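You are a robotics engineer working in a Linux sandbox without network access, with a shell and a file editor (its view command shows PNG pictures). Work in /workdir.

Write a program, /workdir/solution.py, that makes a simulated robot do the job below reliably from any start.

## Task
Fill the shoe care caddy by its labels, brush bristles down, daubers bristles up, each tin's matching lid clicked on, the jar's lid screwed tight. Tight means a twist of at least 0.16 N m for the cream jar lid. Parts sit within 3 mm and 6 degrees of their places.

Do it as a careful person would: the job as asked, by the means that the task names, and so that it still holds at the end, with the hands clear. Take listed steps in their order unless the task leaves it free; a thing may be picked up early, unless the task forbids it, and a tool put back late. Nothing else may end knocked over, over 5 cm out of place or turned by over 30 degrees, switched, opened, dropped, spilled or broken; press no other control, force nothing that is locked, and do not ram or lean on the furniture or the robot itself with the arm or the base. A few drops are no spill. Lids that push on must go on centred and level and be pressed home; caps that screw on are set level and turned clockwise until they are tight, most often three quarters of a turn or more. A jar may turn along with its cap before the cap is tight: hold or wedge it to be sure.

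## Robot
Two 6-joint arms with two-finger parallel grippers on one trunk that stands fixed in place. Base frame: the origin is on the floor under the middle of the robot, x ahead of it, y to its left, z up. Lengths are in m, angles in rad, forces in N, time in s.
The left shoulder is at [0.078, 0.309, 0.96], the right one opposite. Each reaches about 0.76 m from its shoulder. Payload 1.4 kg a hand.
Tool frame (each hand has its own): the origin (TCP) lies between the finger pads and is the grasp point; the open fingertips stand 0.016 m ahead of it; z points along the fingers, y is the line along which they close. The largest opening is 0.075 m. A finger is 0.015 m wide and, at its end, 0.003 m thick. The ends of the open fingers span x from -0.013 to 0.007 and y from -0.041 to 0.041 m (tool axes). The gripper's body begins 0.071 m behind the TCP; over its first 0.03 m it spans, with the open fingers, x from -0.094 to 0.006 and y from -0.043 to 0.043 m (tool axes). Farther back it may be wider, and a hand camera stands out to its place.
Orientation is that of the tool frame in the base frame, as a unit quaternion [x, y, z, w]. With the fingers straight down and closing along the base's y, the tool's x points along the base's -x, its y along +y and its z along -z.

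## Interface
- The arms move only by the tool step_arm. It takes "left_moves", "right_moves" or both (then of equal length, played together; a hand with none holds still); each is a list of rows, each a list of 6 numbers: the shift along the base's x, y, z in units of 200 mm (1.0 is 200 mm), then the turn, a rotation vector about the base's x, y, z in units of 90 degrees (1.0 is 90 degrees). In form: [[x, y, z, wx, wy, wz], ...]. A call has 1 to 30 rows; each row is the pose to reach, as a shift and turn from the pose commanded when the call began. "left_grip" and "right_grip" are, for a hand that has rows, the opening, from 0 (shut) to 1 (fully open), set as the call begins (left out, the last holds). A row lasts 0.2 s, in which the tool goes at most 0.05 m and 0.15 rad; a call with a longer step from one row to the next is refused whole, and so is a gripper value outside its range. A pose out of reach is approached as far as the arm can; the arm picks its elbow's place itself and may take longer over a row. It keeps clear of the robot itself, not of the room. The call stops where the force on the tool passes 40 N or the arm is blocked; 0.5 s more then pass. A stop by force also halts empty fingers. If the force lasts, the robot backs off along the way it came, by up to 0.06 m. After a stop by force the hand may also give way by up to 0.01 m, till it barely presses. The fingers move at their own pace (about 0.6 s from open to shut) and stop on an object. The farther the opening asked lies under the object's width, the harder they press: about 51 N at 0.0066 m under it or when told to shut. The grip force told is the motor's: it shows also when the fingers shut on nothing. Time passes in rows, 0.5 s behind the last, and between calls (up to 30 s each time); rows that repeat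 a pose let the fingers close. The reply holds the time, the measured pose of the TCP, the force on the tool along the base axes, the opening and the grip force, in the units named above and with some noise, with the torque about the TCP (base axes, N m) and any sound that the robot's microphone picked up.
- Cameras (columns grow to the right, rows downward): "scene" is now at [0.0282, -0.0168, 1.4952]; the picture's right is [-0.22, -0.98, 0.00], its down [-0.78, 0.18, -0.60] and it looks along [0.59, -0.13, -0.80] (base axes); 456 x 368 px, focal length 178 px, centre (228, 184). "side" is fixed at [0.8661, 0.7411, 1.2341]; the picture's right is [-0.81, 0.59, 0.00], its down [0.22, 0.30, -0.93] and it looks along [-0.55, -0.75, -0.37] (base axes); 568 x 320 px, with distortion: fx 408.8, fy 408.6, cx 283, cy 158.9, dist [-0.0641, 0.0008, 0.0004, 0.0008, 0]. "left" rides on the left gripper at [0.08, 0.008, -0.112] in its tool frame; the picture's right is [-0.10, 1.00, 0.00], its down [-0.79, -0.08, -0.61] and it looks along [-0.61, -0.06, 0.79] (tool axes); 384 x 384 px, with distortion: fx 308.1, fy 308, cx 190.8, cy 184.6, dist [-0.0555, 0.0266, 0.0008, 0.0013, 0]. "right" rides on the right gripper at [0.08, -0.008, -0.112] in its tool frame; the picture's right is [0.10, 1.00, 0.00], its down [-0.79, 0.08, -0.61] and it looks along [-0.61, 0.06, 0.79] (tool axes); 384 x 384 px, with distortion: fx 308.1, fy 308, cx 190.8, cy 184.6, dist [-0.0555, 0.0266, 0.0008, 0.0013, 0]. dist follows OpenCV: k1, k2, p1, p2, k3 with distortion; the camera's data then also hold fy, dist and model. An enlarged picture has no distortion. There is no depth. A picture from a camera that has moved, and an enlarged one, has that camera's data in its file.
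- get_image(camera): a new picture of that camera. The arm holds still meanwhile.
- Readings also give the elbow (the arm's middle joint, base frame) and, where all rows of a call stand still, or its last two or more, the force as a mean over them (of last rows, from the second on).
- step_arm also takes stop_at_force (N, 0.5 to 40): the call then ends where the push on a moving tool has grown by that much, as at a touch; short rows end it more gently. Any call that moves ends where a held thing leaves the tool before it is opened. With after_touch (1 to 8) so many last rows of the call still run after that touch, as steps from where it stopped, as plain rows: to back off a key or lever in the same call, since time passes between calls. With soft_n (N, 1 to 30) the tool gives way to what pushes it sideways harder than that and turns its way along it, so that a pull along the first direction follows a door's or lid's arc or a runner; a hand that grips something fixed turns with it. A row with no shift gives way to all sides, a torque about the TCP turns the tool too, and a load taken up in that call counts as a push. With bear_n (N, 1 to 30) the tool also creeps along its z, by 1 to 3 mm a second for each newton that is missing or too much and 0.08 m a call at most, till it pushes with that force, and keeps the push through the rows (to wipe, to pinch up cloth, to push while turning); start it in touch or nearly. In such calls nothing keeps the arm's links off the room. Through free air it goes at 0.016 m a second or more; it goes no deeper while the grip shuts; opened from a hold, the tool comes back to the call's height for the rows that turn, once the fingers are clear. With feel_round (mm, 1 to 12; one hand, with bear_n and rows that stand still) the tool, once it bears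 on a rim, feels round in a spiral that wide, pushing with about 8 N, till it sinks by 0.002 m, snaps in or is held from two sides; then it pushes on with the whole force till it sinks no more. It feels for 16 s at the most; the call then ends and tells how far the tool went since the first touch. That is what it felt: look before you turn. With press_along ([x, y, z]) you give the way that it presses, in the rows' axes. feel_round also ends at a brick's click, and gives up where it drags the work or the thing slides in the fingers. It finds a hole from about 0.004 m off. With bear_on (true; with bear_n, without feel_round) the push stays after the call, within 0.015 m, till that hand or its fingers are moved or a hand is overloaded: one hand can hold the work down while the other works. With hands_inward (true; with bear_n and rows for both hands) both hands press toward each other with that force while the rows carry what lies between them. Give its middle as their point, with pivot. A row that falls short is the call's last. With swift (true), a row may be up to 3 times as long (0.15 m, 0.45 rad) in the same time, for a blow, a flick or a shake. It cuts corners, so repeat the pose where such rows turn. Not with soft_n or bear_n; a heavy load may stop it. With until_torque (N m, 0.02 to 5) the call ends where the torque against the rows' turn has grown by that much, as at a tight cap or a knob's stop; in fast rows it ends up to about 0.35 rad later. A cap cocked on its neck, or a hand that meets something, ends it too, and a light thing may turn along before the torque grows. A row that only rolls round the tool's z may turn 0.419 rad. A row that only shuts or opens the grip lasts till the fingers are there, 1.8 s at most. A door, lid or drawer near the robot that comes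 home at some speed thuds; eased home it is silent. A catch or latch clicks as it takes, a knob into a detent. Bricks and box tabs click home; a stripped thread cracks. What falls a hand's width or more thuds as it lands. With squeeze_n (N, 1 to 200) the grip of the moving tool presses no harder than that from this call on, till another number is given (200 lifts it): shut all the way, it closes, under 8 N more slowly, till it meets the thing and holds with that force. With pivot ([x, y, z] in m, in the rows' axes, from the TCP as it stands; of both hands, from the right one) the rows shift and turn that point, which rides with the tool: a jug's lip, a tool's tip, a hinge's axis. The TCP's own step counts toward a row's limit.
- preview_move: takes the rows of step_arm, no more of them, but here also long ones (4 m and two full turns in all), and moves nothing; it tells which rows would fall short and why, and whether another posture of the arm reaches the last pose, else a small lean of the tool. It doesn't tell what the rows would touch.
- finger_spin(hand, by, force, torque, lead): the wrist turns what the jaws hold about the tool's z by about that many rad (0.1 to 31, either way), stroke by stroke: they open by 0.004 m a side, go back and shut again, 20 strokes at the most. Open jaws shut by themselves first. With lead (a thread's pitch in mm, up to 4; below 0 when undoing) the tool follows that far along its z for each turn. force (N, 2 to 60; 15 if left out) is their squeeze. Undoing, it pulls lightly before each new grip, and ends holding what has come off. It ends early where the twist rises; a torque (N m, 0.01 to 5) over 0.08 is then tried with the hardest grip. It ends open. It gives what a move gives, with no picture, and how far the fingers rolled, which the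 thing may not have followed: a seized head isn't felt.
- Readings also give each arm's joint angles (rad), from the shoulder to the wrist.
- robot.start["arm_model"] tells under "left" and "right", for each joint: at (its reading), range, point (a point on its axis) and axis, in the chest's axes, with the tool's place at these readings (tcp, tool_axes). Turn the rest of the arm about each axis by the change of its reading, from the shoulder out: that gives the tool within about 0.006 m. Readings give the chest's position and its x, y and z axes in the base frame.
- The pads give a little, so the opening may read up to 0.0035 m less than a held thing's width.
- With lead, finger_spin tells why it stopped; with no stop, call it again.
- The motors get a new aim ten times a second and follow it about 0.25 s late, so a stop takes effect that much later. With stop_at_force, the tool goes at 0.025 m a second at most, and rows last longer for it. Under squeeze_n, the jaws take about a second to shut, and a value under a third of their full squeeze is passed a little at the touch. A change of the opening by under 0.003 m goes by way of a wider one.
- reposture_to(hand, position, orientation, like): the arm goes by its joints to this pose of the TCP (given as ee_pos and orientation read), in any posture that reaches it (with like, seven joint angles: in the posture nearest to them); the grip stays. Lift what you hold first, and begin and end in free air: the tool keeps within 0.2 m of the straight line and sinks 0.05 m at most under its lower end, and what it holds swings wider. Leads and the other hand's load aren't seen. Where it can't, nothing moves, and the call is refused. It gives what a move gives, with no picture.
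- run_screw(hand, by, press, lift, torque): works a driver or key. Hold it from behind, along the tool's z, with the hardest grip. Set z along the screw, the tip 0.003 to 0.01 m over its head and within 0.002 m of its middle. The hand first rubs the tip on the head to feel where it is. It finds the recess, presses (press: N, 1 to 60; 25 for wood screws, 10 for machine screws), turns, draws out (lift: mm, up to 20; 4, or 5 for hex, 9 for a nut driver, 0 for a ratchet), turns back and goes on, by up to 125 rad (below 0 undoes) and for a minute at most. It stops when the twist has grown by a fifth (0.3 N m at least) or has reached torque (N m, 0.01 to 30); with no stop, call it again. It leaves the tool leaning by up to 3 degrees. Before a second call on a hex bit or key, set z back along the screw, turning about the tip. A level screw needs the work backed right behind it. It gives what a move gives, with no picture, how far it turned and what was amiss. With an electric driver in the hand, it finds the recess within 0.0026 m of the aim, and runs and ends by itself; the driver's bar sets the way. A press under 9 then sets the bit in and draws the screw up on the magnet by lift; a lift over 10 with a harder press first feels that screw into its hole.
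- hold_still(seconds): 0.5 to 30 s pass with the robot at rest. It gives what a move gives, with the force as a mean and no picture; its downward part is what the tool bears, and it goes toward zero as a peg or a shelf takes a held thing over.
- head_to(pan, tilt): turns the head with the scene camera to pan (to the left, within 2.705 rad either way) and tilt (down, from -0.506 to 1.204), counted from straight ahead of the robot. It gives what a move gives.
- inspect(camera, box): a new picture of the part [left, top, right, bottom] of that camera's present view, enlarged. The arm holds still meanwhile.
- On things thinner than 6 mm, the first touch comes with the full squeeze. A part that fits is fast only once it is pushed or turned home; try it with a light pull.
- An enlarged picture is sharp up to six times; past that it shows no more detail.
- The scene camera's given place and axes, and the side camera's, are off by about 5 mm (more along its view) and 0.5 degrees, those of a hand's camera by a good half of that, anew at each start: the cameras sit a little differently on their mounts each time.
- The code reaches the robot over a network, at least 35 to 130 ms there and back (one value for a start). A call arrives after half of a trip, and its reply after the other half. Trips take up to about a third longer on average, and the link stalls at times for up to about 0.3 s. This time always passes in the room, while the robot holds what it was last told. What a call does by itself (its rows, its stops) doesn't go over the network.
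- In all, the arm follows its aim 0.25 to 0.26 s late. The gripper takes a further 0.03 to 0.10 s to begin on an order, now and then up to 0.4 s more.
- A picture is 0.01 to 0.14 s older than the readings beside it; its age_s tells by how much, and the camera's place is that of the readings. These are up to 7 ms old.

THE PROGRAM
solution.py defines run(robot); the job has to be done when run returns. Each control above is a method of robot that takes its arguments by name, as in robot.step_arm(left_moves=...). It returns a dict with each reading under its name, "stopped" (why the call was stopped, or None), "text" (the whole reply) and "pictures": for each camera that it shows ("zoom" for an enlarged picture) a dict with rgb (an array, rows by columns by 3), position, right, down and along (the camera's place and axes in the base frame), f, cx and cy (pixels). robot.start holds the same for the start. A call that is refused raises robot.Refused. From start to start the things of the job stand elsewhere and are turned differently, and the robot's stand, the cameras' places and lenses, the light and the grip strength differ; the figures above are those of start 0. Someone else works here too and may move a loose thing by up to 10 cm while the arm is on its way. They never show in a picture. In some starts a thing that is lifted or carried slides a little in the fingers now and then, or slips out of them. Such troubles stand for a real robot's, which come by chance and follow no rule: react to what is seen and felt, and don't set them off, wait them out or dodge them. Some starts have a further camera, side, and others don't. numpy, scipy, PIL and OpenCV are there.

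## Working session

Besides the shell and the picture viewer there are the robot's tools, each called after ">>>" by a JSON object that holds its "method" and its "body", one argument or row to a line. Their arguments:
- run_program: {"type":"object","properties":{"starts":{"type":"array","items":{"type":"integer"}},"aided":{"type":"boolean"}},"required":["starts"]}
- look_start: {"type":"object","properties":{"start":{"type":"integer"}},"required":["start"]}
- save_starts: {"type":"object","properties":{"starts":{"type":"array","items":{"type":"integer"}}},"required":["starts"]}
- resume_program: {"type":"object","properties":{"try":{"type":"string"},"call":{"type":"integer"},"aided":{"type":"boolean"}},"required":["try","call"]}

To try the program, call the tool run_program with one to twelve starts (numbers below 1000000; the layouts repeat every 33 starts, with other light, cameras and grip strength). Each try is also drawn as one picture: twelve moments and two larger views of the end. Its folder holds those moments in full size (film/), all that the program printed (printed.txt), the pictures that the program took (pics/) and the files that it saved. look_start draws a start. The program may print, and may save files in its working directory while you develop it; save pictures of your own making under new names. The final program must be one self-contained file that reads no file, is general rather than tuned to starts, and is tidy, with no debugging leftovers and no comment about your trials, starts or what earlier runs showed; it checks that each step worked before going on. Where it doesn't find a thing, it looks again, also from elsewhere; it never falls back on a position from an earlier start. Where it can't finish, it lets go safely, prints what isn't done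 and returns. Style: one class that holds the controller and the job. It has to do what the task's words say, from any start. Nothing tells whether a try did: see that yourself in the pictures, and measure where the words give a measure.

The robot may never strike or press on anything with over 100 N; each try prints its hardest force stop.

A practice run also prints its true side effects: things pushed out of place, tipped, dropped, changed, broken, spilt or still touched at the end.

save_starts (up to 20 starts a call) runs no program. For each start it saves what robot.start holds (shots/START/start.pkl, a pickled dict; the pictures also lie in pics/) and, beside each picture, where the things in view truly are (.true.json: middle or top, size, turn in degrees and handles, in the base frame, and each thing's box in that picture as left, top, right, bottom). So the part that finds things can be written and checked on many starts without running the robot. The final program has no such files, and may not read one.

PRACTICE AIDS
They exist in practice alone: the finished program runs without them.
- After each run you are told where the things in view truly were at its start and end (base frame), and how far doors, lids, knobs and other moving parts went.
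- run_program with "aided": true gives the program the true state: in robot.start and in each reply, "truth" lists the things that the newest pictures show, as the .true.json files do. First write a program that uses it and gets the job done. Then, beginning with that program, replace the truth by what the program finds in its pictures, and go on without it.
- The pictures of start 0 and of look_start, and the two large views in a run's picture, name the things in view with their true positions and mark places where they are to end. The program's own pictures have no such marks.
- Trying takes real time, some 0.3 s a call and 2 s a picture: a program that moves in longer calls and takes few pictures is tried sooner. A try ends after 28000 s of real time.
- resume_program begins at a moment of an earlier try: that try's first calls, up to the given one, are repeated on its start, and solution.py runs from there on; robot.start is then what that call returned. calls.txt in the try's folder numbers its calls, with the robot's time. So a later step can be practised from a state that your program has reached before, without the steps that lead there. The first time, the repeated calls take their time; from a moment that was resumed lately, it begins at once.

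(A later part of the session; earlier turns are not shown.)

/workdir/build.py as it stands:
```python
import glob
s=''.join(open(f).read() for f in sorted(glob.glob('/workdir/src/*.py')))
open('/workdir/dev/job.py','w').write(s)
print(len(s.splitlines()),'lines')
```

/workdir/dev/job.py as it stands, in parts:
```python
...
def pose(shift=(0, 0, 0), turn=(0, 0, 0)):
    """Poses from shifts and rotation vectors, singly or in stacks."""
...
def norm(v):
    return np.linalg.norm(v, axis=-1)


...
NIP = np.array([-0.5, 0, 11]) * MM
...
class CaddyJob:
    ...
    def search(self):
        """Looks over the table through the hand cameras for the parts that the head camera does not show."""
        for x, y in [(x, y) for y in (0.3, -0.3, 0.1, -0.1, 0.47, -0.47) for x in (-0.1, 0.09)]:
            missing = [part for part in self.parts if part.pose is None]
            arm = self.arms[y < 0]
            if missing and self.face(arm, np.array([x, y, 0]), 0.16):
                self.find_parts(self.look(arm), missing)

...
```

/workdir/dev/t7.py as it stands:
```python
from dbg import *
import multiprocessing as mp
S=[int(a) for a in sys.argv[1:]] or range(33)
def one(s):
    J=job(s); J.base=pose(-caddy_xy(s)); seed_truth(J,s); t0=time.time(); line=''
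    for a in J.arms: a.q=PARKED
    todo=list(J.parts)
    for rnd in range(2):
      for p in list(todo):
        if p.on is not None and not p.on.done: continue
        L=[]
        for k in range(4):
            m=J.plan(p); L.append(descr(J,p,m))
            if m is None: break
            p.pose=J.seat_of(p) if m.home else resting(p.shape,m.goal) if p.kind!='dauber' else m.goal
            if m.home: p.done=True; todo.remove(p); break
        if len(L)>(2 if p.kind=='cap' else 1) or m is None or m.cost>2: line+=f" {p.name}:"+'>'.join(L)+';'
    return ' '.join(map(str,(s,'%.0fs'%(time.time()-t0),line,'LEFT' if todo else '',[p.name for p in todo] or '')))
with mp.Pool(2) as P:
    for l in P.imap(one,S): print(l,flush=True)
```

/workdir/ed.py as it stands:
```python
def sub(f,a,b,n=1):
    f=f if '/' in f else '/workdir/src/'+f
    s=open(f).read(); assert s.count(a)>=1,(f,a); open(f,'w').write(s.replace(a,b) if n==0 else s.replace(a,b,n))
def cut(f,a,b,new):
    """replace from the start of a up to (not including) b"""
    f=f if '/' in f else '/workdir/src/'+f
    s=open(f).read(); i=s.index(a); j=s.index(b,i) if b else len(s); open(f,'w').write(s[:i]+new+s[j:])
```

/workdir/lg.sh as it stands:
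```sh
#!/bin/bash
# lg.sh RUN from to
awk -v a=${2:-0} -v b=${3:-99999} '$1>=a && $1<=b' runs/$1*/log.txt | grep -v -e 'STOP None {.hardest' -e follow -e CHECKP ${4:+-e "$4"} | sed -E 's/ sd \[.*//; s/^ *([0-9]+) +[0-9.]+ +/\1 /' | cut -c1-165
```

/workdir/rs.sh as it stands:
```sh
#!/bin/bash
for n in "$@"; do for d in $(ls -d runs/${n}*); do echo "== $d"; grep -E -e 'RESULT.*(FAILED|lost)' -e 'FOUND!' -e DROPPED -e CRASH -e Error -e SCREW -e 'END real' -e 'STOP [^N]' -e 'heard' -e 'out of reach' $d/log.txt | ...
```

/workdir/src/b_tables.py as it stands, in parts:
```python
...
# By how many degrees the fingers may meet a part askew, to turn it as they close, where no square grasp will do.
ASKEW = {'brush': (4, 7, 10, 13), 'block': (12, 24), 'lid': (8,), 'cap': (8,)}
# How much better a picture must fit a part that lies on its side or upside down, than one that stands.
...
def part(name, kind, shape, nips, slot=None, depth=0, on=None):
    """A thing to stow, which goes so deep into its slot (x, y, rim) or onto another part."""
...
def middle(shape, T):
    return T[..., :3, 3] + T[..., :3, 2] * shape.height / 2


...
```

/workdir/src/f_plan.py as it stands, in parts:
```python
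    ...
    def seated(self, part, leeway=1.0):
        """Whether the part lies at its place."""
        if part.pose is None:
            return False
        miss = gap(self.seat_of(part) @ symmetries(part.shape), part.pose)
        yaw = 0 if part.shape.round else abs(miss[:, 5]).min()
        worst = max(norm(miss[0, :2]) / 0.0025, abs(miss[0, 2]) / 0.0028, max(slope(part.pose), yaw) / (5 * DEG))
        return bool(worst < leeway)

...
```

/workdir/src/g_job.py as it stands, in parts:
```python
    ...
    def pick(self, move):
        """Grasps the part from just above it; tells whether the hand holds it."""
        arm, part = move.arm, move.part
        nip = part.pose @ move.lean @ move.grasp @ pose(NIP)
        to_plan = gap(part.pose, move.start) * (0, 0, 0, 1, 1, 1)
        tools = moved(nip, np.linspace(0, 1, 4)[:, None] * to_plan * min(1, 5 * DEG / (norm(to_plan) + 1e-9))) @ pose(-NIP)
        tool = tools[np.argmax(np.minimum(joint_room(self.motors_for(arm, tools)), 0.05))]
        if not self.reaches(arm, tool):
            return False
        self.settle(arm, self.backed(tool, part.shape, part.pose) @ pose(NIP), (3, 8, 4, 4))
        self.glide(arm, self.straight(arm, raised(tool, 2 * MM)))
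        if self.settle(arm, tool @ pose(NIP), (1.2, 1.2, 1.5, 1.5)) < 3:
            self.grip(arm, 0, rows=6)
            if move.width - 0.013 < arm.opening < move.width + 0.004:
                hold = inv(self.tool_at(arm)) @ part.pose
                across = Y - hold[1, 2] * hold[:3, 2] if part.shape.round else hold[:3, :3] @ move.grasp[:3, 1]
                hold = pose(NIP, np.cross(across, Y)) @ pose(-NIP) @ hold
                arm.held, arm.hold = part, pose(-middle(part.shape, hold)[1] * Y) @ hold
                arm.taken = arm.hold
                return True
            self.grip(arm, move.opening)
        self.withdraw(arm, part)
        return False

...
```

>>> {"method": "run_program", "body": {
  "starts": [13,18,21,60,63,6,9,16,17,20,23,25],
  "aided": true
}}

```text
start 13: the program ran to its end; ended at 1219 s after 737 calls; force stops 0; side effects: none; picture: runs/047_start13/film.png
truly, at the start (base frame, m): black wax tin middle [0.39, 0.255, 0.775], turned -90.0 degrees; brown wax tin middle [0.482, 0.437, 0.764], turned 100.0 degrees; red wax tin middle [0.525, 0.232, 0.775], turned -42.0 degrees; shoe cream jar middle [0.55, 0.345, 0.787], turned -90.0 degrees; horsehair brush middle [0.53, -0.315, 0.779], turned 0.0 degrees; suede block middle [0.637, 0.089, 0.763], turned -95.0 degrees; black dauber middle [0.456, 0.213, 0.811], turned 174.0 degrees; white dauber middle [0.405, 0.193, 0.811], turned -92.0 degrees; black wax lid middle [0.545, -0.235, 0.769], turned -90.0 degrees; brown wax lid middle [0.325, -0.199, 0.766], turned 156.0 degrees; red wax lid middle [0.339, -0.349, 0.769], turned 109.0 degrees; cream jar lid middle [0.354, 0.361, 0.769], turned 38.0 degrees; shoe care work board middle [0.465, 0.0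, 0.768], turned -90.0 degrees; shoe care caddy middle [0.485, 0.0, 0.782], turned -90.0 degrees; lower side post middle [0.734, 0.192, 0.832], turned -88.0 degrees
truly, at the end (base frame, m): black wax tin middle [0.449, 0.111, 0.785], turned 163.0 degrees; brown wax tin middle [0.449, 0.037, 0.785], turned 1.0 degrees; red wax tin middle [0.449, -0.036, 0.785], turned -79.0 degrees; shoe cream jar middle [0.449, -0.111, 0.797], turned -177.0 degrees; horsehair brush middle [0.549, 0.084, 0.789], turned 90.0 degrees; suede block middle [0.549, -0.021, 0.788], turned 89.0 degrees; black dauber middle [0.551, -0.074, 0.821], turned 131.0 degrees; white dauber middle [0.551, -0.124, 0.821], turned -168.0 degrees; black wax lid middle [0.449, 0.111, 0.794], turned -45.0 degrees; brown wax lid middle [0.449, 0.037, 0.794], turned -38.0 degrees; red wax lid middle [0.449, -0.036, 0.794], turned 171.0 degrees; cream jar lid middle [0.449, -0.111, 0.819], turned 43.0 degrees; measuring jug middle [0.15, -0.83, 0.872], turned 110.0 degrees
truly, parts that move: spray trigger turns from 0 (shut) to 20 (open) degrees: -0 at the start, -0 to -0 on the way, -0 at the end
The caddy is filled and all lids are on.

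start 18: the program ran to its end; ended at 1131 s after 599 calls; force stops 0; side effects: none; picture: runs/047_start18/film.png
truly, at the start (base frame, m): black wax tin middle [0.332, 0.166, 0.775], turned 96.0 degrees; brown wax tin middle [0.411, 0.317, 0.775], turned 70.0 degrees; red wax tin middle [0.48, 0.214, 0.775], turned -179.0 degrees; shoe cream jar middle [0.492, 0.42, 0.772], turned -1.0 degrees; horsehair brush middle [0.492, -0.421, 0.779], turned -83.0 degrees; suede block middle [0.586, -0.027, 0.763], turned -67.0 degrees; black dauber middle [0.445, 0.14, 0.811], turned -90.0 degrees; white dauber middle [0.404, 0.147, 0.811], turned 10.0 degrees; black wax lid middle [0.495, -0.285, 0.769], turned -90.0 degrees; brown wax lid middle [0.375, -0.307, 0.769], turned 55.0 degrees; red wax lid middle [0.406, -0.408, 0.769], turned -108.0 degrees; cream jar lid middle [0.309, 0.347, 0.769], turned 167.0 degrees; spray trigger middle [0.672, -0.462, 0.948], turned to -0.0 degrees (shut 0.0, open 20.0); shoe cleaner spray bottle middle [0.646, -0.464, 0.872], turned -174.0 degrees; shoe care caddy middle [0.435, -0.05, 0.782], turned -90.0 degrees
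truly, at the end (base frame, m): black wax tin middle [0.4, 0.061, 0.785], turned 81.0 degrees; brown wax tin middle [0.399, -0.013, 0.785], turned 25.0 degrees; red wax tin middle [0.4, -0.087, 0.785], turned 143.0 degrees; shoe cream jar middle [0.399, -0.16, 0.797], turned -176.0 degrees; horsehair brush middle [0.501, 0.034, 0.789], turned 90.0 degrees; suede block middle [0.5, -0.071, 0.788], turned 90.0 degrees; black dauber middle [0.502, -0.124, 0.821], turned 177.0 degrees; white dauber middle [0.502, -0.174, 0.821], turned -36.0 degrees; black wax lid middle [0.4, 0.061, 0.794], turned 121.0 degrees; brown wax lid middle [0.399, -0.013, 0.794], turned 115.0 degrees; red wax lid middle [0.4, -0.087, 0.794], turned -34.0 degrees; cream jar lid middle [0.399, -0.16, 0.819], turned 169.0 degrees; measuring jug middle [0.1, -0.88, 0.872], turned 110.0 degrees
truly, parts that move: spray trigger turns from 0 (shut) to 20 (open) degrees: -0 at the start, -0 to -0 on the way, -0 at the end
The caddy is filled and all lids are on.

start 21: the program ran to its end; ended at 904 s after 514 calls; force stops 0; side effects: none; picture: runs/047_start21/film.png
truly, at the start (base frame, m): black wax tin middle [0.236, 0.129, 0.775], turned -48.0 degrees; brown wax tin middle [0.361, 0.19, 0.775], turned 73.0 degrees; red wax tin middle [0.44, 0.155, 0.775], turned -90.0 degrees; shoe cream jar middle [0.45, 0.245, 0.787], turned -90.0 degrees; horsehair brush middle [0.365, -0.377, 0.779], turned -85.0 degrees; suede block middle [0.536, -0.099, 0.763], turned -122.0 degrees; black dauber middle [0.419, 0.091, 0.811], turned -75.0 degrees; white dauber middle [0.33, 0.09, 0.811], turned -90.0 degrees; black wax lid middle [0.445, -0.335, 0.769], turned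 -90.0 degrees; brown wax lid middle [0.228, -0.335, 0.768], turned 43.0 degrees; red wax lid middle [0.313, -0.524, 0.765], turned -69.0 degrees; cream jar lid middle [0.229, 0.329, 0.764], turned -47.0 degrees; shoe care caddy middle [0.385, -0.1, 0.782], turned -90.0 degrees; shoe care work board middle [0.365, -0.1, 0.768], turned -90.0 degrees; lower side post middle [0.634, 0.092, 0.832], turned -88.0 degrees; loose side post middle [0.661, -0.055, 0.926], turned -112.0 degrees
truly, at the end (base frame, m): black wax tin middle [0.349, 0.011, 0.785], turned 162.0 degrees; brown wax tin middle [0.349, -0.063, 0.785], turned 26.0 degrees; red wax tin middle [0.349, -0.137, 0.785], turned -44.0 degrees; shoe cream jar middle [0.35, -0.21, 0.797], turned 153.0 degrees; horsehair brush middle [0.448, -0.018, 0.789], turned 90.0 degrees; suede block middle [0.536, -0.099, 0.763], turned -122.0 degrees; black dauber middle [0.451, -0.174, 0.821], turned -105.0 degrees; white dauber middle [0.451, -0.224, 0.821], turned -163.0 degrees; black wax lid middle [0.349, 0.011, 0.794], turned 0.0 degrees; brown wax lid middle [0.349, -0.063, 0.794], turned 113.0 degrees; red wax lid middle [0.349, -0.137, 0.794], turned 50.0 degrees; cream jar lid middle [0.35, -0.21, 0.819], turned 40.0 degrees; spray trigger middle [0.623, -0.511, 0.948], turned to -0.0 degrees (shut 0.0, open 20.0)
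truly, parts that move: spray trigger turns from 0 (shut) to 20 (open) degrees: -0 at the start, -0 to -0 on the way, -0 at the end
Not done: suede block.

start 60: the program ran to its end; ended at 1062 s after 584 calls; force stops 0; side effects: none; picture: runs/047_start60/film.png
truly, at the start (base frame, m): black wax tin middle [0.334, 0.269, 0.775], turned 11.0 degrees; brown wax tin middle [0.365, 0.345, 0.775], turned -90.0 degrees; red wax tin middle [0.44, 0.255, 0.775], turned -90.0 degrees; shoe cream jar middle [0.438, 0.386, 0.787], turned -99.0 degrees; horsehair brush middle [0.43, -0.315, 0.779], turned 0.0 degrees; suede block middle [0.518, 0.069, 0.767], turned 7.0 degrees; black dauber middle [0.395, 0.19, 0.811], turned -90.0 degrees; white dauber middle [0.33, 0.19, 0.811], turned -90.0 degrees; black wax lid middle [0.445, -0.235, 0.769], turned -90.0 degrees; brown wax lid middle [0.222, -0.235, 0.766], turned -13.0 degrees; red wax lid middle [0.282, -0.341, 0.769], turned -86.0 degrees; cream jar lid middle [0.3, 0.437, 0.758], turned -54.0 degrees; spray trigger middle [0.622, -0.412, 0.948], turned to -0.0 degrees (shut 0.0, open 20.0); shoe cleaner spray bottle middle [0.596, -0.414, 0.872], turned -174.0 degrees; shoe care work board middle [0.365, 0.0, 0.768], turned -90.0 degrees; shoe care caddy middle [0.385, 0.0, 0.782], turned -90.0 degrees
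truly, at the end (base frame, m): black wax tin middle [0.349, 0.111, 0.785], turned -34.0 degrees; brown wax tin middle [0.349, 0.035, 0.785], turned -149.0 degrees; red wax tin middle [0.349, -0.038, 0.785], turned -137.0 degrees; shoe cream jar middle [0.35, -0.112, 0.797], turned 113.0 degrees; horsehair brush middle [0.45, 0.083, 0.789], turned 90.0 degrees; suede block middle [0.449, -0.022, 0.788], turned -90.0 degrees; black dauber middle [0.451, -0.075, 0.821], turned -105.0 degrees; white dauber middle [0.452, -0.125, 0.821], turned -119.0 degrees; black wax lid middle [0.349, 0.111, 0.794], turned 137.0 degrees; brown wax lid middle [0.349, 0.035, 0.794], turned -40.0 degrees; red wax lid middle [0.349, -0.038, 0.794], turned 4.0 degrees; cream jar lid middle [0.35, -0.112, 0.819], turned -141.0 degrees; measuring jug middle [0.05, -0.83, 0.872], turned 110.0 degrees
truly, parts that move: spray trigger turns from 0 (shut) to 20 (open) degrees: -0 at the start, -0 to -0 on the way, -0 at the end
The caddy is filled and all lids are on.

start 63: the program ran to its end; ended at 1088 s after 641 calls; force stops 0; side effects: none; picture: runs/047_start63/film.png
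truly, at the start (base frame, m): black wax tin middle [0.239, 0.172, 0.775], turned -101.0 degrees; brown wax tin middle [0.365, 0.245, 0.775], turned -90.0 degrees; red wax tin middle [0.434, 0.163, 0.775], turned -176.0 degrees; shoe cream jar middle [0.446, 0.27, 0.787], turned 26.0 degrees; horsehair brush middle [0.431, -0.494, 0.779], turned 79.0 degrees; suede block middle [0.22, -0.075, 0.774], turned 45.0 degrees; black dauber middle [0.395, 0.09, 0.811], turned -90.0 degrees; white dauber middle [0.346, 0.117, 0.811], turned 111.0 degrees; black wax lid middle [0.442, -0.356, 0.769], turned -23.0 degrees; brown wax lid middle [0.228, -0.379, 0.767], turned 4.0 degrees; red wax lid middle [0.316, -0.486, 0.769], turned -23.0 degrees; cream jar lid middle [0.275, 0.307, 0.769], turned 71.0 degrees; shoe care caddy middle [0.385, -0.1, 0.782], turned -90.0 degrees; shoe care work board middle [0.365, -0.1, 0.768], turned -90.0 degrees; lower side post middle [0.634, 0.092, 0.832], turned -88.0 degrees; loose side post middle [0.661, -0.055, 0.926], turned -112.0 degrees
truly, at the end (base frame, m): black wax tin middle [0.349, 0.011, 0.785], turned -161.0 degrees; brown wax tin middle [0.348, -0.063, 0.785], turned -121.0 degrees; red wax tin middle [0.349, -0.137, 0.785], turned 94.0 degrees; shoe cream jar middle [0.35, -0.211, 0.797], turned -93.0 degrees; horsehair brush middle [0.45, -0.017, 0.789], turned -89.0 degrees; suede block middle [0.45, -0.121, 0.788], turned 89.0 degrees; black dauber middle [0.451, -0.174, 0.821], turned -135.0 degrees; white dauber middle [0.451, -0.224, 0.821], turned 22.0 degrees; black wax lid middle [0.349, 0.011, 0.794], turned 63.0 degrees; brown wax lid middle [0.348, -0.063, 0.794], turned 62.0 degrees; red wax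 lid middle [0.349, -0.137, 0.794], turned 35.0 degrees; cream jar lid middle [0.35, -0.211, 0.819], turned -34.0 degrees; spray trigger middle [0.622, -0.512, 0.948], turned to -0.0 degrees (shut 0.0, open 20.0)
truly, parts that move: spray trigger turns from 0 (shut) to 20 (open) degrees: -0 at the start, -0 to -0 on the way, -0 at the end
The caddy is filled and all lids are on.

start 6: the program ran to its end; ended at 1018 s after 595 calls; force stops 0; side effects: none; picture: runs/047_start6/film.png
truly, at the start (base frame, m): black wax tin middle [0.323, 0.147, 0.772], turned -118.0 degrees; brown wax tin middle [0.465, 0.245, 0.775], turned -90.0 degrees; red wax tin middle [0.54, 0.155, 0.775], turned -90.0 degrees; shoe cream jar middle [0.552, 0.285, 0.787], turned 170.0 degrees; horsehair brush middle [0.463, -0.482, 0.779], turned -5.0 degrees; suede block middle [0.564, -0.445, 0.778], turned 135.0 degrees; black dauber middle [0.458, 0.131, 0.811], turned 178.0 degrees; white dauber middle [0.43, 0.09, 0.811], turned -90.0 degrees; black wax lid middle [0.545, -0.335, 0.769], turned -90.0 degrees; brown wax lid middle [0.327, -0.288, 0.767], turned 27.0 degrees; red wax lid middle [0.344, -0.442, 0.769], turned -86.0 degrees; cream jar lid middle [0.346, 0.294, 0.769], turned 72.0 degrees; shoe care caddy middle [0.485, -0.1, 0.782], turned -90.0 degrees; shoe care work board middle [0.465, -0.1, 0.768], turned -90.0 degrees
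truly, at the end (base frame, m): black wax tin middle [0.45, 0.011, 0.785], turned 107.0 degrees; brown wax tin middle [0.449, -0.064, 0.785], turned -136.0 degrees; red wax tin middle [0.45, -0.137, 0.785], turned -136.0 degrees; shoe cream jar middle [0.45, -0.211, 0.797], turned 84.0 degrees; horsehair brush middle [0.551, -0.017, 0.789], turned 90.0 degrees; suede block middle [0.55, -0.121, 0.788], turned -90.0 degrees; black dauber middle [0.551, -0.174, 0.821], turned 134.0 degrees; white dauber middle [0.551, -0.224, 0.821], turned -120.0 degrees; black wax lid middle [0.45, 0.011, 0.794], turned -45.0 degrees; brown wax lid middle [0.449, -0.064, 0.794], turned -20.0 degrees; red wax lid middle [0.45, -0.137, 0.794], turned -57.0 degrees; cream jar lid middle [0.45, -0.211, 0.819], turned 106.0 degrees
truly, parts that move: spray trigger turns from 0 (shut) to 20 (open) degrees: -0 at the start, -0 to -0 on the way, -0 at the end
The caddy is filled and all lids are on.

start 9: the program ran to its end; ended at 905 s after 515 calls; force stops 0; side effects: none; picture: runs/047_start9/film.png
truly, at the start (base frame, m): black wax tin middle [0.288, 0.191, 0.775], turned -58.0 degrees; brown wax tin middle [0.381, 0.243, 0.775], turned -108.0 degrees; red wax tin middle [0.49, 0.205, 0.775], turned -90.0 degrees; shoe cream jar middle [0.495, 0.337, 0.787], turned -69.0 degrees; horsehair brush middle [0.48, -0.365, 0.779], turned 0.0 degrees; suede block middle [0.298, -0.186, 0.778], turned 24.0 degrees; black dauber middle [0.419, 0.14, 0.811], turned 101.0 degrees; white dauber middle [0.38, 0.14, 0.811], turned -90.0 degrees; black wax lid middle [0.495, -0.285, 0.769], turned -90.0 degrees; brown wax lid middle [0.315, -0.301, 0.769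], turned 65.0 degrees; red wax lid middle [0.336, -0.429, 0.769], turned -133.0 degrees; cream jar lid middle [0.265, 0.281, 0.764], turned -110.0 degrees; shoe care caddy middle [0.435, -0.05, 0.782], turned -90.0 degrees; shoe care work board middle [0.415, -0.05, 0.768], turned -90.0 degrees; lower side post middle [0.684, 0.142, 0.832], turned -88.0 degrees
truly, at the end (base frame, m): black wax tin middle [0.399, 0.062, 0.785], turned -118.0 degrees; brown wax tin middle [0.399, -0.014, 0.785], turned -140.0 degrees; red wax tin middle [0.398, -0.087, 0.785], turned -135.0 degrees; shoe cream jar middle [0.399, -0.161, 0.797], turned 172.0 degrees; horsehair brush middle [0.498, 0.031, 0.789], turned 90.0 degrees; suede block middle [0.499, -0.07, 0.788], turned 90.0 degrees; black dauber middle [0.501, -0.124, 0.821], turned 131.0 degrees; white dauber middle [0.501, -0.174, 0.821], turned -163.0 degrees; black wax lid middle [0.399, 0.062, 0.794], turned 135.0 degrees; brown wax lid middle [0.399, -0.014, 0.794], turned 96.0 degrees; red wax lid middle [0.398, -0.087, 0.794], turned -43.0 degrees; cream jar lid middle [0.399, -0.161, 0.819], turned -155.0 degrees; measuring jug middle [0.1, -0.88, 0.872], turned 110.0 degrees
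truly, parts that move: spray trigger turns from 0 (shut) to 20 (open) degrees: -0 at the start, -0 to -0 on the way, -0 at the end
The caddy is filled and all lids are on.

start 16: the program ran to its end; ended at 961 s after 546 calls; force stops 0; side effects: none; picture: runs/047_start16/film.png
truly, at the start (base frame, m): black wax tin middle [0.436, 0.166, 0.775], turned 53.0 degrees; brown wax tin middle [0.465, 0.245, 0.775], turned -90.0 degrees; red wax tin middle [0.546, 0.17, 0.775], turned -2.0 degrees; shoe cream jar middle [0.544, 0.254, 0.787], turned 44.0 degrees; horsehair brush middle [0.515, -0.453, 0.779], turned 94.0 degrees; suede block middle [0.35, -0.467, 0.778], turned 142.0 degrees; black dauber middle [0.495, 0.09, 0.811], turned -90.0 degrees; white dauber middle [0.404, 0.082, 0.811], turned -107.0 degrees; black wax lid middle [0.545, -0.335, 0.769], turned -90.0 degrees; brown wax lid middle [0.328, -0.387, 0.767], turned -49.0 degrees; red wax lid middle [0.418, -0.491, 0.769], turned -95.0 degrees; cream jar lid middle [0.371, 0.298, 0.769], turned 95.0 degrees
truly, at the end (base frame, m): black wax tin middle [0.449, 0.011, 0.785], turned 7.0 degrees; brown wax tin middle [0.449, -0.064, 0.785], turned -134.0 degrees; red wax tin middle [0.45, -0.137, 0.785], turned -34.0 degrees; shoe cream jar middle [0.449, -0.212, 0.797], turned -46.0 degrees; horsehair brush middle [0.549, -0.016, 0.789], turned -90.0 degrees; suede block middle [0.549, -0.121, 0.788], turned 90.0 degrees; black dauber middle [0.551, -0.175, 0.821], turned -121.0 degrees; white dauber middle [0.551, -0.224, 0.821], turned -152.0 degrees; black wax lid middle [0.449, 0.011, 0.794], turned -60.0 degrees; brown wax lid middle [0.449, -0.064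, 0.794], turned -93.0 degrees; red wax lid middle [0.45, -0.137, 0.794], turned -51.0 degrees; cream jar lid middle [0.449, -0.212, 0.819], turned 112.0 degrees
truly, parts that move: spray trigger turns from 0 (shut) to 20 (open) degrees: -0 at the start, -0 to -0 on the way, -0 at the end
The caddy is filled and all lids are on.

start 17: the program ran to its end; ended at 1169 s after 648 calls; force stops 0; side effects: none; picture: runs/047_start17/film.png
truly, at the start (base frame, m): black wax tin middle [0.363, 0.228, 0.775], turned -150.0 degrees; brown wax tin middle [0.425, 0.344, 0.764], turned 129.0 degrees; red wax tin middle [0.54, 0.155, 0.775], turned -90.0 degrees; shoe cream jar middle [0.531, 0.335, 0.781], turned 171.0 degrees; horsehair brush middle [0.535, -0.453, 0.779], turned -95.0 degrees; suede block middle [0.311, -0.428, 0.767], turned 120.0 degrees; black dauber middle [0.473, 0.122, 0.811], turned -165.0 degrees; white dauber middle [0.43, 0.09, 0.811], turned -90.0 degrees; black wax lid middle [0.532, -0.313, 0.769], turned 106.0 degrees; brown wax lid middle [0.328, -0.312, 0.768], turned -172.0 degrees; red wax lid middle [0.382, -0.405, 0.769], turned -21.0 degrees; cream jar lid middle [0.342, 0.322, 0.764], turned 27.0 degrees; shoe care work board middle [0.465, -0.1, 0.768], turned -90.0 degrees; shoe care caddy middle [0.485, -0.1, 0.782], turned -90.0 degrees
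truly, at the end (base frame, m): black wax tin middle [0.449, 0.011, 0.785], turned -163.0 degrees; brown wax tin middle [0.449, -0.063, 0.785], turned -93.0 degrees; red wax tin middle [0.449, -0.137, 0.785], turned -44.0 degrees; shoe cream jar middle [0.449, -0.211, 0.797], turned -21.0 degrees; horsehair brush middle [0.551, -0.016, 0.789], turned 90.0 degrees; suede block middle [0.55, -0.121, 0.788], turned 90.0 degrees; black dauber middle [0.551, -0.175, 0.821], turned 165.0 degrees; white dauber middle [0.551, -0.224, 0.821], turned -120.0 degrees; black wax lid middle [0.449, 0.011, 0.794], turned 139.0 degrees; brown wax lid middle [0.449, -0.063, 0.794], turned 130.0 degrees; red wax lid middle [0.449, -0.137, 0.794], turned 38.0 degrees; cream jar lid middle [0.449, -0.211, 0.819], turned -46.0 degrees
truly, parts that move: spray trigger turns from 0 (shut) to 20 (open) degrees: -0 at the start, -0 to -0 on the way, -0 at the end
The caddy is filled and all lids are on.

start 20: the program ran to its end; ended at 1088 s after 631 calls; force stops 0; side effects: none; picture: runs/047_start20/film.png
truly, at the start (base frame, m): black wax tin middle [0.334, 0.259, 0.775], turned 156.0 degrees; brown wax tin middle [0.482, 0.332, 0.775], turned 5.0 degrees; red wax tin middle [0.54, 0.255, 0.775], turned -90.0 degrees; shoe cream jar middle [0.56, 0.433, 0.781], turned 2.0 degrees; horsehair brush middle [0.53, -0.315, 0.779], turned 0.0 degrees; suede block middle [0.349, -0.004, 0.778], turned -61.0 degrees; black dauber middle [0.483, 0.217, 0.811], turned -53.0 degrees; white dauber middle [0.43, 0.19, 0.811], turned -90.0 degrees; black wax lid middle [0.521, -0.208, 0.769], turned 134.0 degrees; brown wax lid middle [0.329, -0.298,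 0.768], turned 24.0 degrees; red wax lid middle [0.383, -0.395, 0.769], turned 67.0 degrees; cream jar lid middle [0.38, 0.345, 0.769], turned -90.0 degrees; shoe care work board middle [0.465, 0.0, 0.768], turned -90.0 degrees; shoe care caddy middle [0.485, 0.0, 0.782], turned -90.0 degrees; spray trigger middle [0.722, -0.412, 0.948], turned to -0.0 degrees (shut 0.0, open 20.0); shoe cleaner spray bottle middle [0.696, -0.414, 0.872], turned -174.0 degrees
truly, at the end (base frame, m): black wax tin middle [0.45, 0.111, 0.785], turned 113.0 degrees; brown wax tin middle [0.449, 0.037, 0.785], turned -41.0 degrees; red wax tin middle [0.449, -0.038, 0.785], turned -147.0 degrees; shoe cream jar middle [0.449, -0.111, 0.797], turned -162.0 degrees; horsehair brush middle [0.55, 0.082, 0.789], turned 90.0 degrees; suede block middle [0.55, -0.021, 0.788], turned -90.0 degrees; black dauber middle [0.551, -0.074, 0.821], turned -101.0 degrees; white dauber middle [0.552, -0.124, 0.821], turned -150.0 degrees; black wax lid middle [0.45, 0.111, 0.794], turned -167.0 degrees; brown wax lid middle [0.449, 0.037, 0.794], turned 171.0 degrees; red wax lid middle [0.449, -0.038, 0.794], turned 171.0 degrees; cream jar lid middle [0.449, -0.111, 0.819], turned -88.0 degrees; measuring jug middle [0.15, -0.83, 0.872], turned 110.0 degrees
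truly, parts that move: spray trigger turns from 0 (shut) to 20 (open) degrees: -0 at the start, -0 to -0 on the way, -0 at the end
The caddy is filled and all lids are on.

start 23: the program ran to its end; ended at 992 s after 583 calls; force stops 1, the hardest at 40 N; side effects: none; picture: runs/047_start23/film.png
truly, at the start (base frame, m): black wax tin middle [0.335, 0.198, 0.775], turned 163.0 degrees; brown wax tin middle [0.452, 0.378, 0.77], turned -100.0 degrees; red wax tin middle [0.529, 0.206, 0.775], turned 159.0 degrees; shoe cream jar middle [0.527, 0.33, 0.787], turned -156.0 degrees; horsehair brush middle [0.53, -0.365, 0.779], turned 0.0 degrees; suede block middle [0.356, -0.37, 0.778], turned -144.0 degrees; black dauber middle [0.495, 0.14, 0.811], turned -90.0 degrees; white dauber middle [0.453, 0.166, 0.811], turned 150.0 degrees; black wax lid middle [0.545, -0.285, 0.769], turned -90.0 degrees; brown wax lid middle [0.392, -0.264, 0.769], turned -131.0 degrees; red wax lid middle [0.472, -0.455, 0.769], turned -64.0 degrees; cream jar lid middle [0.322, 0.343, 0.765], turned 35.0 degrees; shoe care work board middle [0.465, -0.05, 0.768], turned -90.0 degrees; shoe care caddy middle [0.485, -0.05, 0.782], turned -90.0 degrees; shoe cleaner spray bottle middle [0.696, -0.464, 0.872], turned -174.0 degrees; spray trigger middle [0.723, -0.461, 0.948], turned to -0.0 degrees (shut 0.0, open 20.0)
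truly, at the end (base frame, m): black wax tin middle [0.449, 0.06, 0.785], turned 151.0 degrees; brown wax tin middle [0.449, -0.013, 0.785], turned 138.0 degrees; red wax tin middle [0.45, -0.088, 0.785], turned 70.0 degrees; shoe cream jar middle [0.45, -0.162, 0.797], turned 119.0 degrees; horsehair brush middle [0.55, 0.032, 0.789], turned 89.0 degrees; suede block middle [0.549, -0.071, 0.788], turned 90.0 degrees; black dauber middle [0.551, -0.124, 0.821], turned -135.0 degrees; white dauber middle [0.552, -0.174, 0.821], turned 119.0 degrees; black wax lid middle [0.449, 0.06, 0.794], turned -44.0 degrees; brown wax lid middle [0.449, -0.013, 0.794], turned -53.0 degrees; red wax lid middle [0.45, -0.088, 0.794], turned -5.0 degrees; cream jar lid middle [0.45, -0.162, 0.819], turned 84.0 degrees; measuring jug middle [0.15, -0.88, 0.872], turned 110.0 degrees
truly, parts that move: spray trigger turns from 0 (shut) to 20 (open) degrees: -0 at the start, -0 to -0 on the way, -0 at the end
The caddy is filled and all lids are on.

start 25: the program ran to its end; ended at 990 s after 552 calls; force stops 0; side effects: none; picture: runs/047_start25/film.png
truly, at the start (base frame, m): black wax tin middle [0.304, 0.141, 0.775], turned -151.0 degrees; brown wax tin middle [0.45, 0.327, 0.77], turned -113.0 degrees; red wax tin middle [0.49, 0.155, 0.775], turned -90.0 degrees; shoe cream jar middle [0.5, 0.245, 0.787], turned -90.0 degrees; horsehair brush middle [0.472, -0.465, 0.779], turned -48.0 degrees; suede block middle [0.407, -0.368, 0.778], turned -27.0 degrees; black dauber middle [0.445, 0.09, 0.811], turned -90.0 degrees; white dauber middle [0.38, 0.09, 0.811], turned -90.0 degrees; black wax lid middle [0.513, -0.323, 0.769],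 turned -178.0 degrees; brown wax lid middle [0.275, -0.338, 0.766], turned 111.0 degrees; red wax lid middle [0.365, -0.453, 0.769], turned -9.0 degrees; cream jar lid middle [0.27, 0.259, 0.765], turned -114.0 degrees; shoe care caddy middle [0.435, -0.1, 0.782], turned -90.0 degrees; shoe care work board middle [0.415, -0.1, 0.768], turned -90.0 degrees
truly, at the end (base frame, m): black wax tin middle [0.4, 0.011, 0.785], turned -75.0 degrees; brown wax tin middle [0.399, -0.064, 0.785], turned 111.0 degrees; red wax tin middle [0.4, -0.137, 0.785], turned -100.0 degrees; shoe cream jar middle [0.399, -0.212, 0.797], turned 122.0 degrees; horsehair brush middle [0.5, -0.018, 0.789], turned 90.0 degrees; suede block middle [0.499, -0.121, 0.788], turned 90.0 degrees; black dauber middle [0.501, -0.175, 0.821], turned -120.0 degrees; white dauber middle [0.501, -0.224, 0.821], turned -121.0 degrees; black wax lid middle [0.4, 0.011, 0.794], turned -134.0 degrees; brown wax lid middle [0.399, -0.064, 0.794], turned 67.0 degrees; red wax lid middle [0.4, -0.137, 0.794], turned 36.0 degrees; cream jar lid middle [0.399, -0.212, 0.819], turned -39.0 degrees
truly, parts that move: spray trigger turns from 0 (shut) to 20 (open) degrees: -0 at the start, -0 to -0 on the way, -0 at the end
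The caddy is filled and all lids are on.
```

```bash
cd /workdir && ./rs.sh 047 | cut -c1-170; grep -E 'suede' runs/047_start21/log.txt | head -5
```

```text
== runs/047_start13
 601 1012.4   CALL step_arm {} STOP stopped in row 5 (right hand): the arm was blocked; the commanded pose is now the measured one {'stopped in row 5 (right hand)': 'the 
 616 1035.8 SCREW True drag 0.10500000000000001 rel 359.0
 658 1098.4 RESULT black dauber lH0.4@40 FAILED calls 33 (67.4 -75.7 10.7 t1.8) true [ 66. -74.  60.] t0 y116.0 est-true [ 0.1 -0.9 -0.3]
 737 1218.3 END real 1822 s cpu 151 undone []
== runs/047_start16
 466  830.8 SCREW True drag 0.1 rel 360.0
 546  960.9 END real 1498 s cpu 91 undone []
== runs/047_start17
  87  185.4   CALL step_arm {} STOP stopped in row 12 (right hand): the held thing left the tool; the commanded pose is now the measured one {'stopped in row 12 (right ha
  89  187.4  DROPPED brush (23.2 -331.8 167.7 t156.2)
  89  187.4 RESULT brush rH1.0@-25 FAILED calls 11  
 219  399.6   CALL step_arm {} STOP stopped in row 22 (left hand): the held thing left the tool; the commanded pose is now the measured one {'heard': 'thud', 'stopped in 
 221  401.6  DROPPED brown tin (9.2 212.4 139.6 t162.4)
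 221  401.6 RESULT brown tin lH0.3@20 FAILED calls 11  
 447  817.0 SCREW True drag 0.09 rel 360.0
 567 1016.7  FOUND! v85 brown tin m 1.08 (-108.8 310.9 26.4 t95.1) true [-99. 320.  27.] t83 y-36.0 est-true [-0.9  0.9 -1.8]
 570 1036.1 RESULT brown tin lH1.3@60 lost calls 3  
 648 1168.6 END real 1741 s cpu 186 undone []
== runs/047_start18
 118  275.5   CALL step_arm {'bear_n': 9, 'feel_round': 4, 'press_along': [0, 0, -1]} STOP stopped in row 3 (right hand): it sank and bears again, or is held from two sid
 301  620.2 RESULT red tin lH0.3@15 lost calls 3  
 497  973.2 SCREW True drag 0.1 rel 361.0
 547 1047.7   CALL step_arm {'bear_n': 9, 'feel_round': 4, 'press_along': [0, 0, -1]} STOP stopped in row 3 (right hand): it sank and bears again, or is held from two sid
 599 1130.5 END real 1749 s cpu 177 undone []
== runs/047_start20
  79  185.0   CALL step_arm {'bear_n': 9, 'feel_round': 4, 'press_along': [0, 0, -1]} STOP stopped in row 3 (left hand): it sank and bears again, or is held from two side
 509  891.5 SCREW True drag 0.08 rel 360.0
 631 1087.0 END real 1724 s cpu 121 undone []
== runs/047_start21
 227  430.6 RESULT red tin lH0.6@-10 lost calls 3  
 440  779.5 SCREW True drag 0.11 rel 360.0
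 514  903.6 END real 1392 s cpu 112 undone ['suede block']
== runs/047_start23
 212  375.4   CALL step_arm {'left_grip': 0.0} STOP stopped in row 2 (left hand): the force on the tool passed its limit at 40 N (the readings are from after the stop); t
 502  862.1 SCREW True drag 0.095 rel 360.0
 583  991.5 END real 1537 s cpu 103 undone []
== runs/047_start25
 469  854.2 SCREW True drag 0.1 rel 360.0
 552  989.3 END real 1530 s cpu 100 undone []
== runs/047_start6
 411  697.0   CALL step_arm {'bear_n': 9, 'feel_round': 4, 'press_along': [0, 0, -1]} STOP stopped in row 3 (left hand): it sank and bears again, or is held from two side
 520  896.3 SCREW True drag 0.09 rel 360.0
 595 1017.1 END real 1619 s cpu 107 undone []
== runs/047_start60
 463  844.9   CALL step_arm {} STOP stopped in row 3 (left hand): the arm was blocked; the commanded pose is now the measured one {'stopped in row 3 (left hand)': 'the ar
 466  849.6   CALL step_arm {} STOP stopped in row 5 (left hand): the arm was blocked; the commanded pose is now the measured one {'stopped in row 5 (left hand)': 'the ar
 487  884.0 SCREW True drag 0.11 rel 360.0
 584 1061.0 END real 1636 s cpu 90 undone []
== runs/047_start63
 131  279.1 RESULT brush rH0.3@10 FAILED calls 37 (62.7 80.1 11.2 t0.7) true [63. 81. 28.] t0 y-90.0 est-true [-0.1 -0.8  1.7]
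 541  942.8 SCREW True drag 0.095 rel 360.0
 641 1088.1 END real 1642 s cpu 113 undone []
== runs/047_start9
 432  771.7 SCREW True drag 0.095 rel 361.0
 515  904.5 END real 1419 s cpu 115 undone []
   8    9.6  found v1 suede block m 1.67 (161.0 14.6 1.4 t88.6) true [151.   1.   2.] t90 y-122.0 est-true [ 0.8 -0.7 -0.2]
  35  105.6 PLAN suede block NONE 1.3s
  65  156.2 PLAN suede block NONE 0.9s
  97  215.6 PLAN suede block NONE 0.2s
 131  269.3 PLAN suede block NONE 0.3s
```

```bash
cd /workdir && ./lg.sh 047_start18 30 62 ' cal ' | cut -c1-150; ./lg.sh 047_start63 30 52 ' cal ' | cut -c1-150; grep -h -A8 'MOVE suede block.*L[12]' runs/04[357]*/log.txt | grep -e MOVE -e grip | cut -c1-120 | head -30
```

```text
41 PLAN suede block rr7.2@130L24(-100,-293,t90) 27.9s
46 located suede block merit 1.50 sup 0.84 n 35 [31.4 13.7 0.4 | 0.7 0.3 -178.9] (166.8 29.7 2.2 t90.3)
47 settle 0.2 in 1 miss [-0.0 0.4 1.5 | -0.6 0.1 -0.2]
49 settle 0.4 in 1 miss [-0.5 -0.1 0.0 | -0.1 0.1 -0.0]
50 grip 0.0 -> 34.8 52.0
50 pick True
55 hold suede block sup 0.77 n 41 change [-7.2 0.2 5.5 | 1.2 0.8 2.0] (-101.6 -301.0 28.8 t91.2) true [-102. -317.   28.] t91 y177.0 est-true [-0.4 -1
58 hold suede block sup 0.77 n 41 change [-0.2 0.1 -0.1 | 0.3 0.6 -0.0] (-99.4 -292.5 28.6 t91.0) true [ -99. -308.   28.] t90 y180.0 est-true [-0.4 -
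60 settle 0.7 in 2 miss [1.3 0.2 1.4 | 0.3 -0.4 0.3]
61 lower stopped -0.2 above (-100.8 -294.5 12.6 t89.0) F [-4.4  0.2  4.7] [ 0.   -0.1  -0.02]
36 PLAN suede block rr7.2@-50L24(-127,-180,t12) 9.8s
40 located suede block merit 1.77 sup 0.74 n 70 [-0.3 0.3 0.4 | 0.4 0.1 0.1] (-157.6 25.1 -3.0 t25.2)
42 settle 0.3 in 1 miss [0.2 0.3 0.3 | 0.2 -0.1 -0.0]
43 grip 0.0 -> 24.7 53.3
43 pick True
48 hold suede block sup 0.72 n 38 change [6.4 -0.1 3.8 | 1.4 -0.1 -2.4] (-130.6 -173.5 18.0 t12.3) true [-133. -171.   35.] t13 y-57.0 est-true [ 0.4 
51 hold suede block sup 0.71 n 38 change [-0.2 -0.0 0.1 | 0.4 -0.3 -0.0] (-124.5 -182.0 17.5 t12.9) true [-126. -179.   34.] t13 y-60.0 est-true [-0.3
52 settle 0.9 in 1 miss [-1.5 0.6 -2.8 | -0.2 0.5 0.2]
  36  109.2 CHECKPOINT 36 MOVE suede block rr4.6@-50L24(-127,-180,t0)
  44  129.2  grip 0.0 -> 25.2 53.9
 111  251.0 CHECKPOINT 111 MOVE suede block lr6.9@-125L24(-88,332,t90)
 121  274.6  grip 0.0 -> 24.7 52.4
 154  337.5 CHECKPOINT 154 MOVE suede block lr8.3@-65L24(-127,180,t12)
 170  370.1  grip 0.0 -> 25.1 53.1
  41  114.8 CHECKPOINT 41 MOVE suede block rr5.6@130L12(-100,-293,t90)
  53  139.9  grip 0.0 -> 34.9 51.8
  31   99.6 CHECKPOINT 31 MOVE suede block rr4.1@55L12(20,-220,t0)
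  40  120.2  grip 0.0 -> 35.1 59.0
 105  236.5 CHECKPOINT 105 MOVE suede block lr6.0@-125L12(-88,332,t90)
 113  261.6  grip 0.0 -> 24.9 53.0
  41  112.5 CHECKPOINT 41 MOVE suede block rr7.2@130L24(-100,-293,t90)
  50  135.8  grip 0.0 -> 34.8 52.0
  36  106.6 CHECKPOINT 36 MOVE suede block rr7.2@-50L24(-127,-180,t12)
  43  125.2  grip 0.0 -> 24.7 53.3
```

```bash
cd /workdir && ./lg.sh 047_start23 204 222 | cut -c1-170;  ./lg.sh 047_start63 128 140 | cut -c1-150; ./lg.sh 047_start13 656 668 | cut -c1-150
```

```text
206 cal left v40 sup 0.77 n 22 jump [0.5 -2.7 -1.3 | -0.3 0.1 -0.2]
206 located brown tin merit 1.28 sup 0.62 n 177 [-2.8 0.4 -0.3 | 0.2 0.3 -0.1] (-35.5 425.4 -4.7 t16.1)
208 settle 0.5 in 2 miss [1.4 0.6 1.8 | -0.1 -0.1 -0.1]
211 settle 0.6 in 2 miss [0.4 -0.5 -0.4 | 0.0 0.2 -0.0]
212 CALL step_arm {'left_grip': 0.0} STOP stopped in row 2 (left hand): the force on the tool passed its limit at 40 N (the readings are from after the stop); the co
213 grip 0.0 -> 49.0 55.1
213 pick True
219 cal left v41 sup 0.73 n 212 jump [-0.9 -0.1 -0.9 | 0.0 0.0 -0.2]
219 hold brown tin sup 0.60 n 148 change [0.9 -0.1 0.6 | 0.2 0.1 -0.0] (-41.4 40.4 34.0 t0.8) true [-41.  40.  48.] t1 y138.0 est-true [-0.2  0.3 -0.6]
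129 grip 52.3 -> 52.2 0.1
131 cal right v28 sup 0.64 n 135 jump [0.3 -0.4 -0.1 | -0.1 0.1 -0.1]
131 located brush merit 1.52 sup 0.66 n 94 [-0.3 -1.2 0.3 | -0.7 0.6 -0.3] (62.7 80.1 11.2 t0.7)
131 RESULT brush rH0.3@10 FAILED calls 37 (62.7 80.1 11.2 t0.7) true [63. 81. 28.] t0 y-90.0 est-true [-0.1 -0.8  1.7]
136 PLAN brush lH0.4@15 1.1s
140 cal left v30 sup 0.73 n 247 jump [-0.1 -0.2 -0.3 | 0.2 0.1 -0.3]
140 located brush merit 1.52 sup 0.72 n 96 [0.2 1.7 -0.1 | 0.1 -0.4 -0.0] (62.8 81.7 11.1 t0.4)
656 grip 38.2 -> 38.1 0.1
658 cal left v95 sup 0.72 n 95 jump [-0.1 -0.2 -0.4 | 0.0 -0.0 -0.0]
658 located black dauber merit 1.06 sup 0.56 n 87 [1.1 -0.9 -0.1 | -0.9 -1.1 -0.0] (67.4 -75.7 10.7 t1.8)
658 RESULT black dauber lH0.4@40 FAILED calls 33 (67.4 -75.7 10.7 t1.8) true [ 66. -74.  60.] t0 y116.0 est-true [ 0.1 -0.9 -0.3]
664 PLAN black dauber rH0.2@25 0.2s
```

```bash
cd /workdir && python - <<'E'
from ed import *
sub('b_tables.py',"'block': (12, 24)","'block': (11, 22, 33)")
sub('g_job.py',"""                hold = pose(NIP, np.cross(across, Y)) @ pose(-NIP) @ hold
                arm.held, arm.hold = part, pose(-middle(part.shape, hold)[1] * Y) @ hold
                arm.taken = arm.hold
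""","""                centre = middle(part.shape, hold)
                arm.held = part
                arm.hold = arm.taken = pose(centre * (1, 0, 1), np.cross(across, Y)) @ pose(-centre) @ hold
""")
sub('f_plan.py',"norm(miss[0, :2]) / 0.0025","norm(miss[0, :2]) / 0.0035")
E
python build.py; grep -H -e DROPPED runs/*/log.txt | cut -c6-110; cd dev; python t7.py 13 18 21 19 30; cd ..; grep -H ' hold ' runs/04[3-7]*/log.txt | python -c "
import sys,re
for l in sys.stdin:
    m=re.search(r'change \[(.*?) \| (.*?)\]',l); a=[float(x) for x in m[1].split()]; b=[float(x) for x in m[2].split()]
    if (max(map(abs,a))>3.5 or max(map(abs,b))>4) and 'block' not in l: print(l[5:17],l.split('hold')[1][:75])
" | head -40
```

```text
1875 lines
036_start42/log.txt: 289  475.9  DROPPED red tin (-40.2 -33.8 66.2 t165.3)
040_start54/log.txt: 333  564.9  DROPPED cream jar (63.2 312.4 107.4 t137.9)
045_start24/log.txt: 117  247.7  DROPPED black tin (-108.6 239.6 88.3 t179.8)
045_start87/log.txt:  83  188.4  DROPPED black tin (-143.2 226.1 121.7 t170.8)
047_start17/log.txt:  89  187.4  DROPPED brush (23.2 -331.8 167.7 t156.2)
047_start17/log.txt: 221  401.6  DROPPED brown tin (9.2 212.4 139.6 t162.4)
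13 34s  suede block:lr8.1@130(-115,72,t90)>rr2.9@-35(-100,-310,t0)>rH1.0@40;  
18 35s  suede block:rr7.0@130L22(-100,-293,t90)>rr2.4@50(-127,60,t0)>rH0.6@10;  
21 24s  suede block:rr16.9@130L33(-100,-293,t90)>rr3.0@55(-127,120,t0)>rH0.6@-15; brown lid:rr2.5@-50(-127,-240,t18)>rH0.1@0;  
19 22s  suede block:rr4.8@55L33(20,-220,t0)>rH0.4@0;  
30 23s  suede block:rr5.7@-55L33(-127,-180,t12)>rH0.4@0; brown lid:rr2.4@-45(-127,-240,t10)>rH0.1@0;  
043_start45/  red tin sup 0.63 n 142 change [-3.6 0.1 0.1 | -2.2 -0.3 1.2] (-36.0 -38.1 
043_start67/  brown tin sup 0.65 n 133 change [-4.1 -0.0 2.3 | -0.3 0.2 0.1] (-34.3 36.4
043_start67/  black dauber sup 0.59 n 96 change [2.1 -0.8 -4.4 | 0.4 0.9 -0.4] (60.2 -76
045_start15/  brush sup 0.57 n 82 change [-0.2 0.3 11.7 | -0.4 1.6 -0.3] (63.9 83.1 30.8
045_start24/  brown tin sup 0.46 n 165 change [5.4 0.1 -0.2 | -0.4 0.4 -0.0] (-41.9 41.4
045_start80/  black lid sup 0.65 n 51 change [0.5 0.2 -0.1 | -0.7 7.8 0.5] (-36.5 111.8 
047_start16/  brush sup 0.65 n 40 change [0.3 0.4 -4.1 | -0.1 0.2 0.4] (65.2 81.5 35.1 t
047_start17/  jar lid sup 0.71 n 55 change [0.4 0.0 4.9 | -0.0 -0.2 0.0] (-126.3 61.4 7.
047_start25/  red tin sup 0.64 n 136 change [-7.6 0.1 2.6 | -0.4 -1.1 0.2] (-33.5 -44.5 
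047_start6/l  black lid sup 0.71 n 50 change [1.5 -0.2 -1.2 | 0.1 9.6 -0.0] (-38.3 109.4
```

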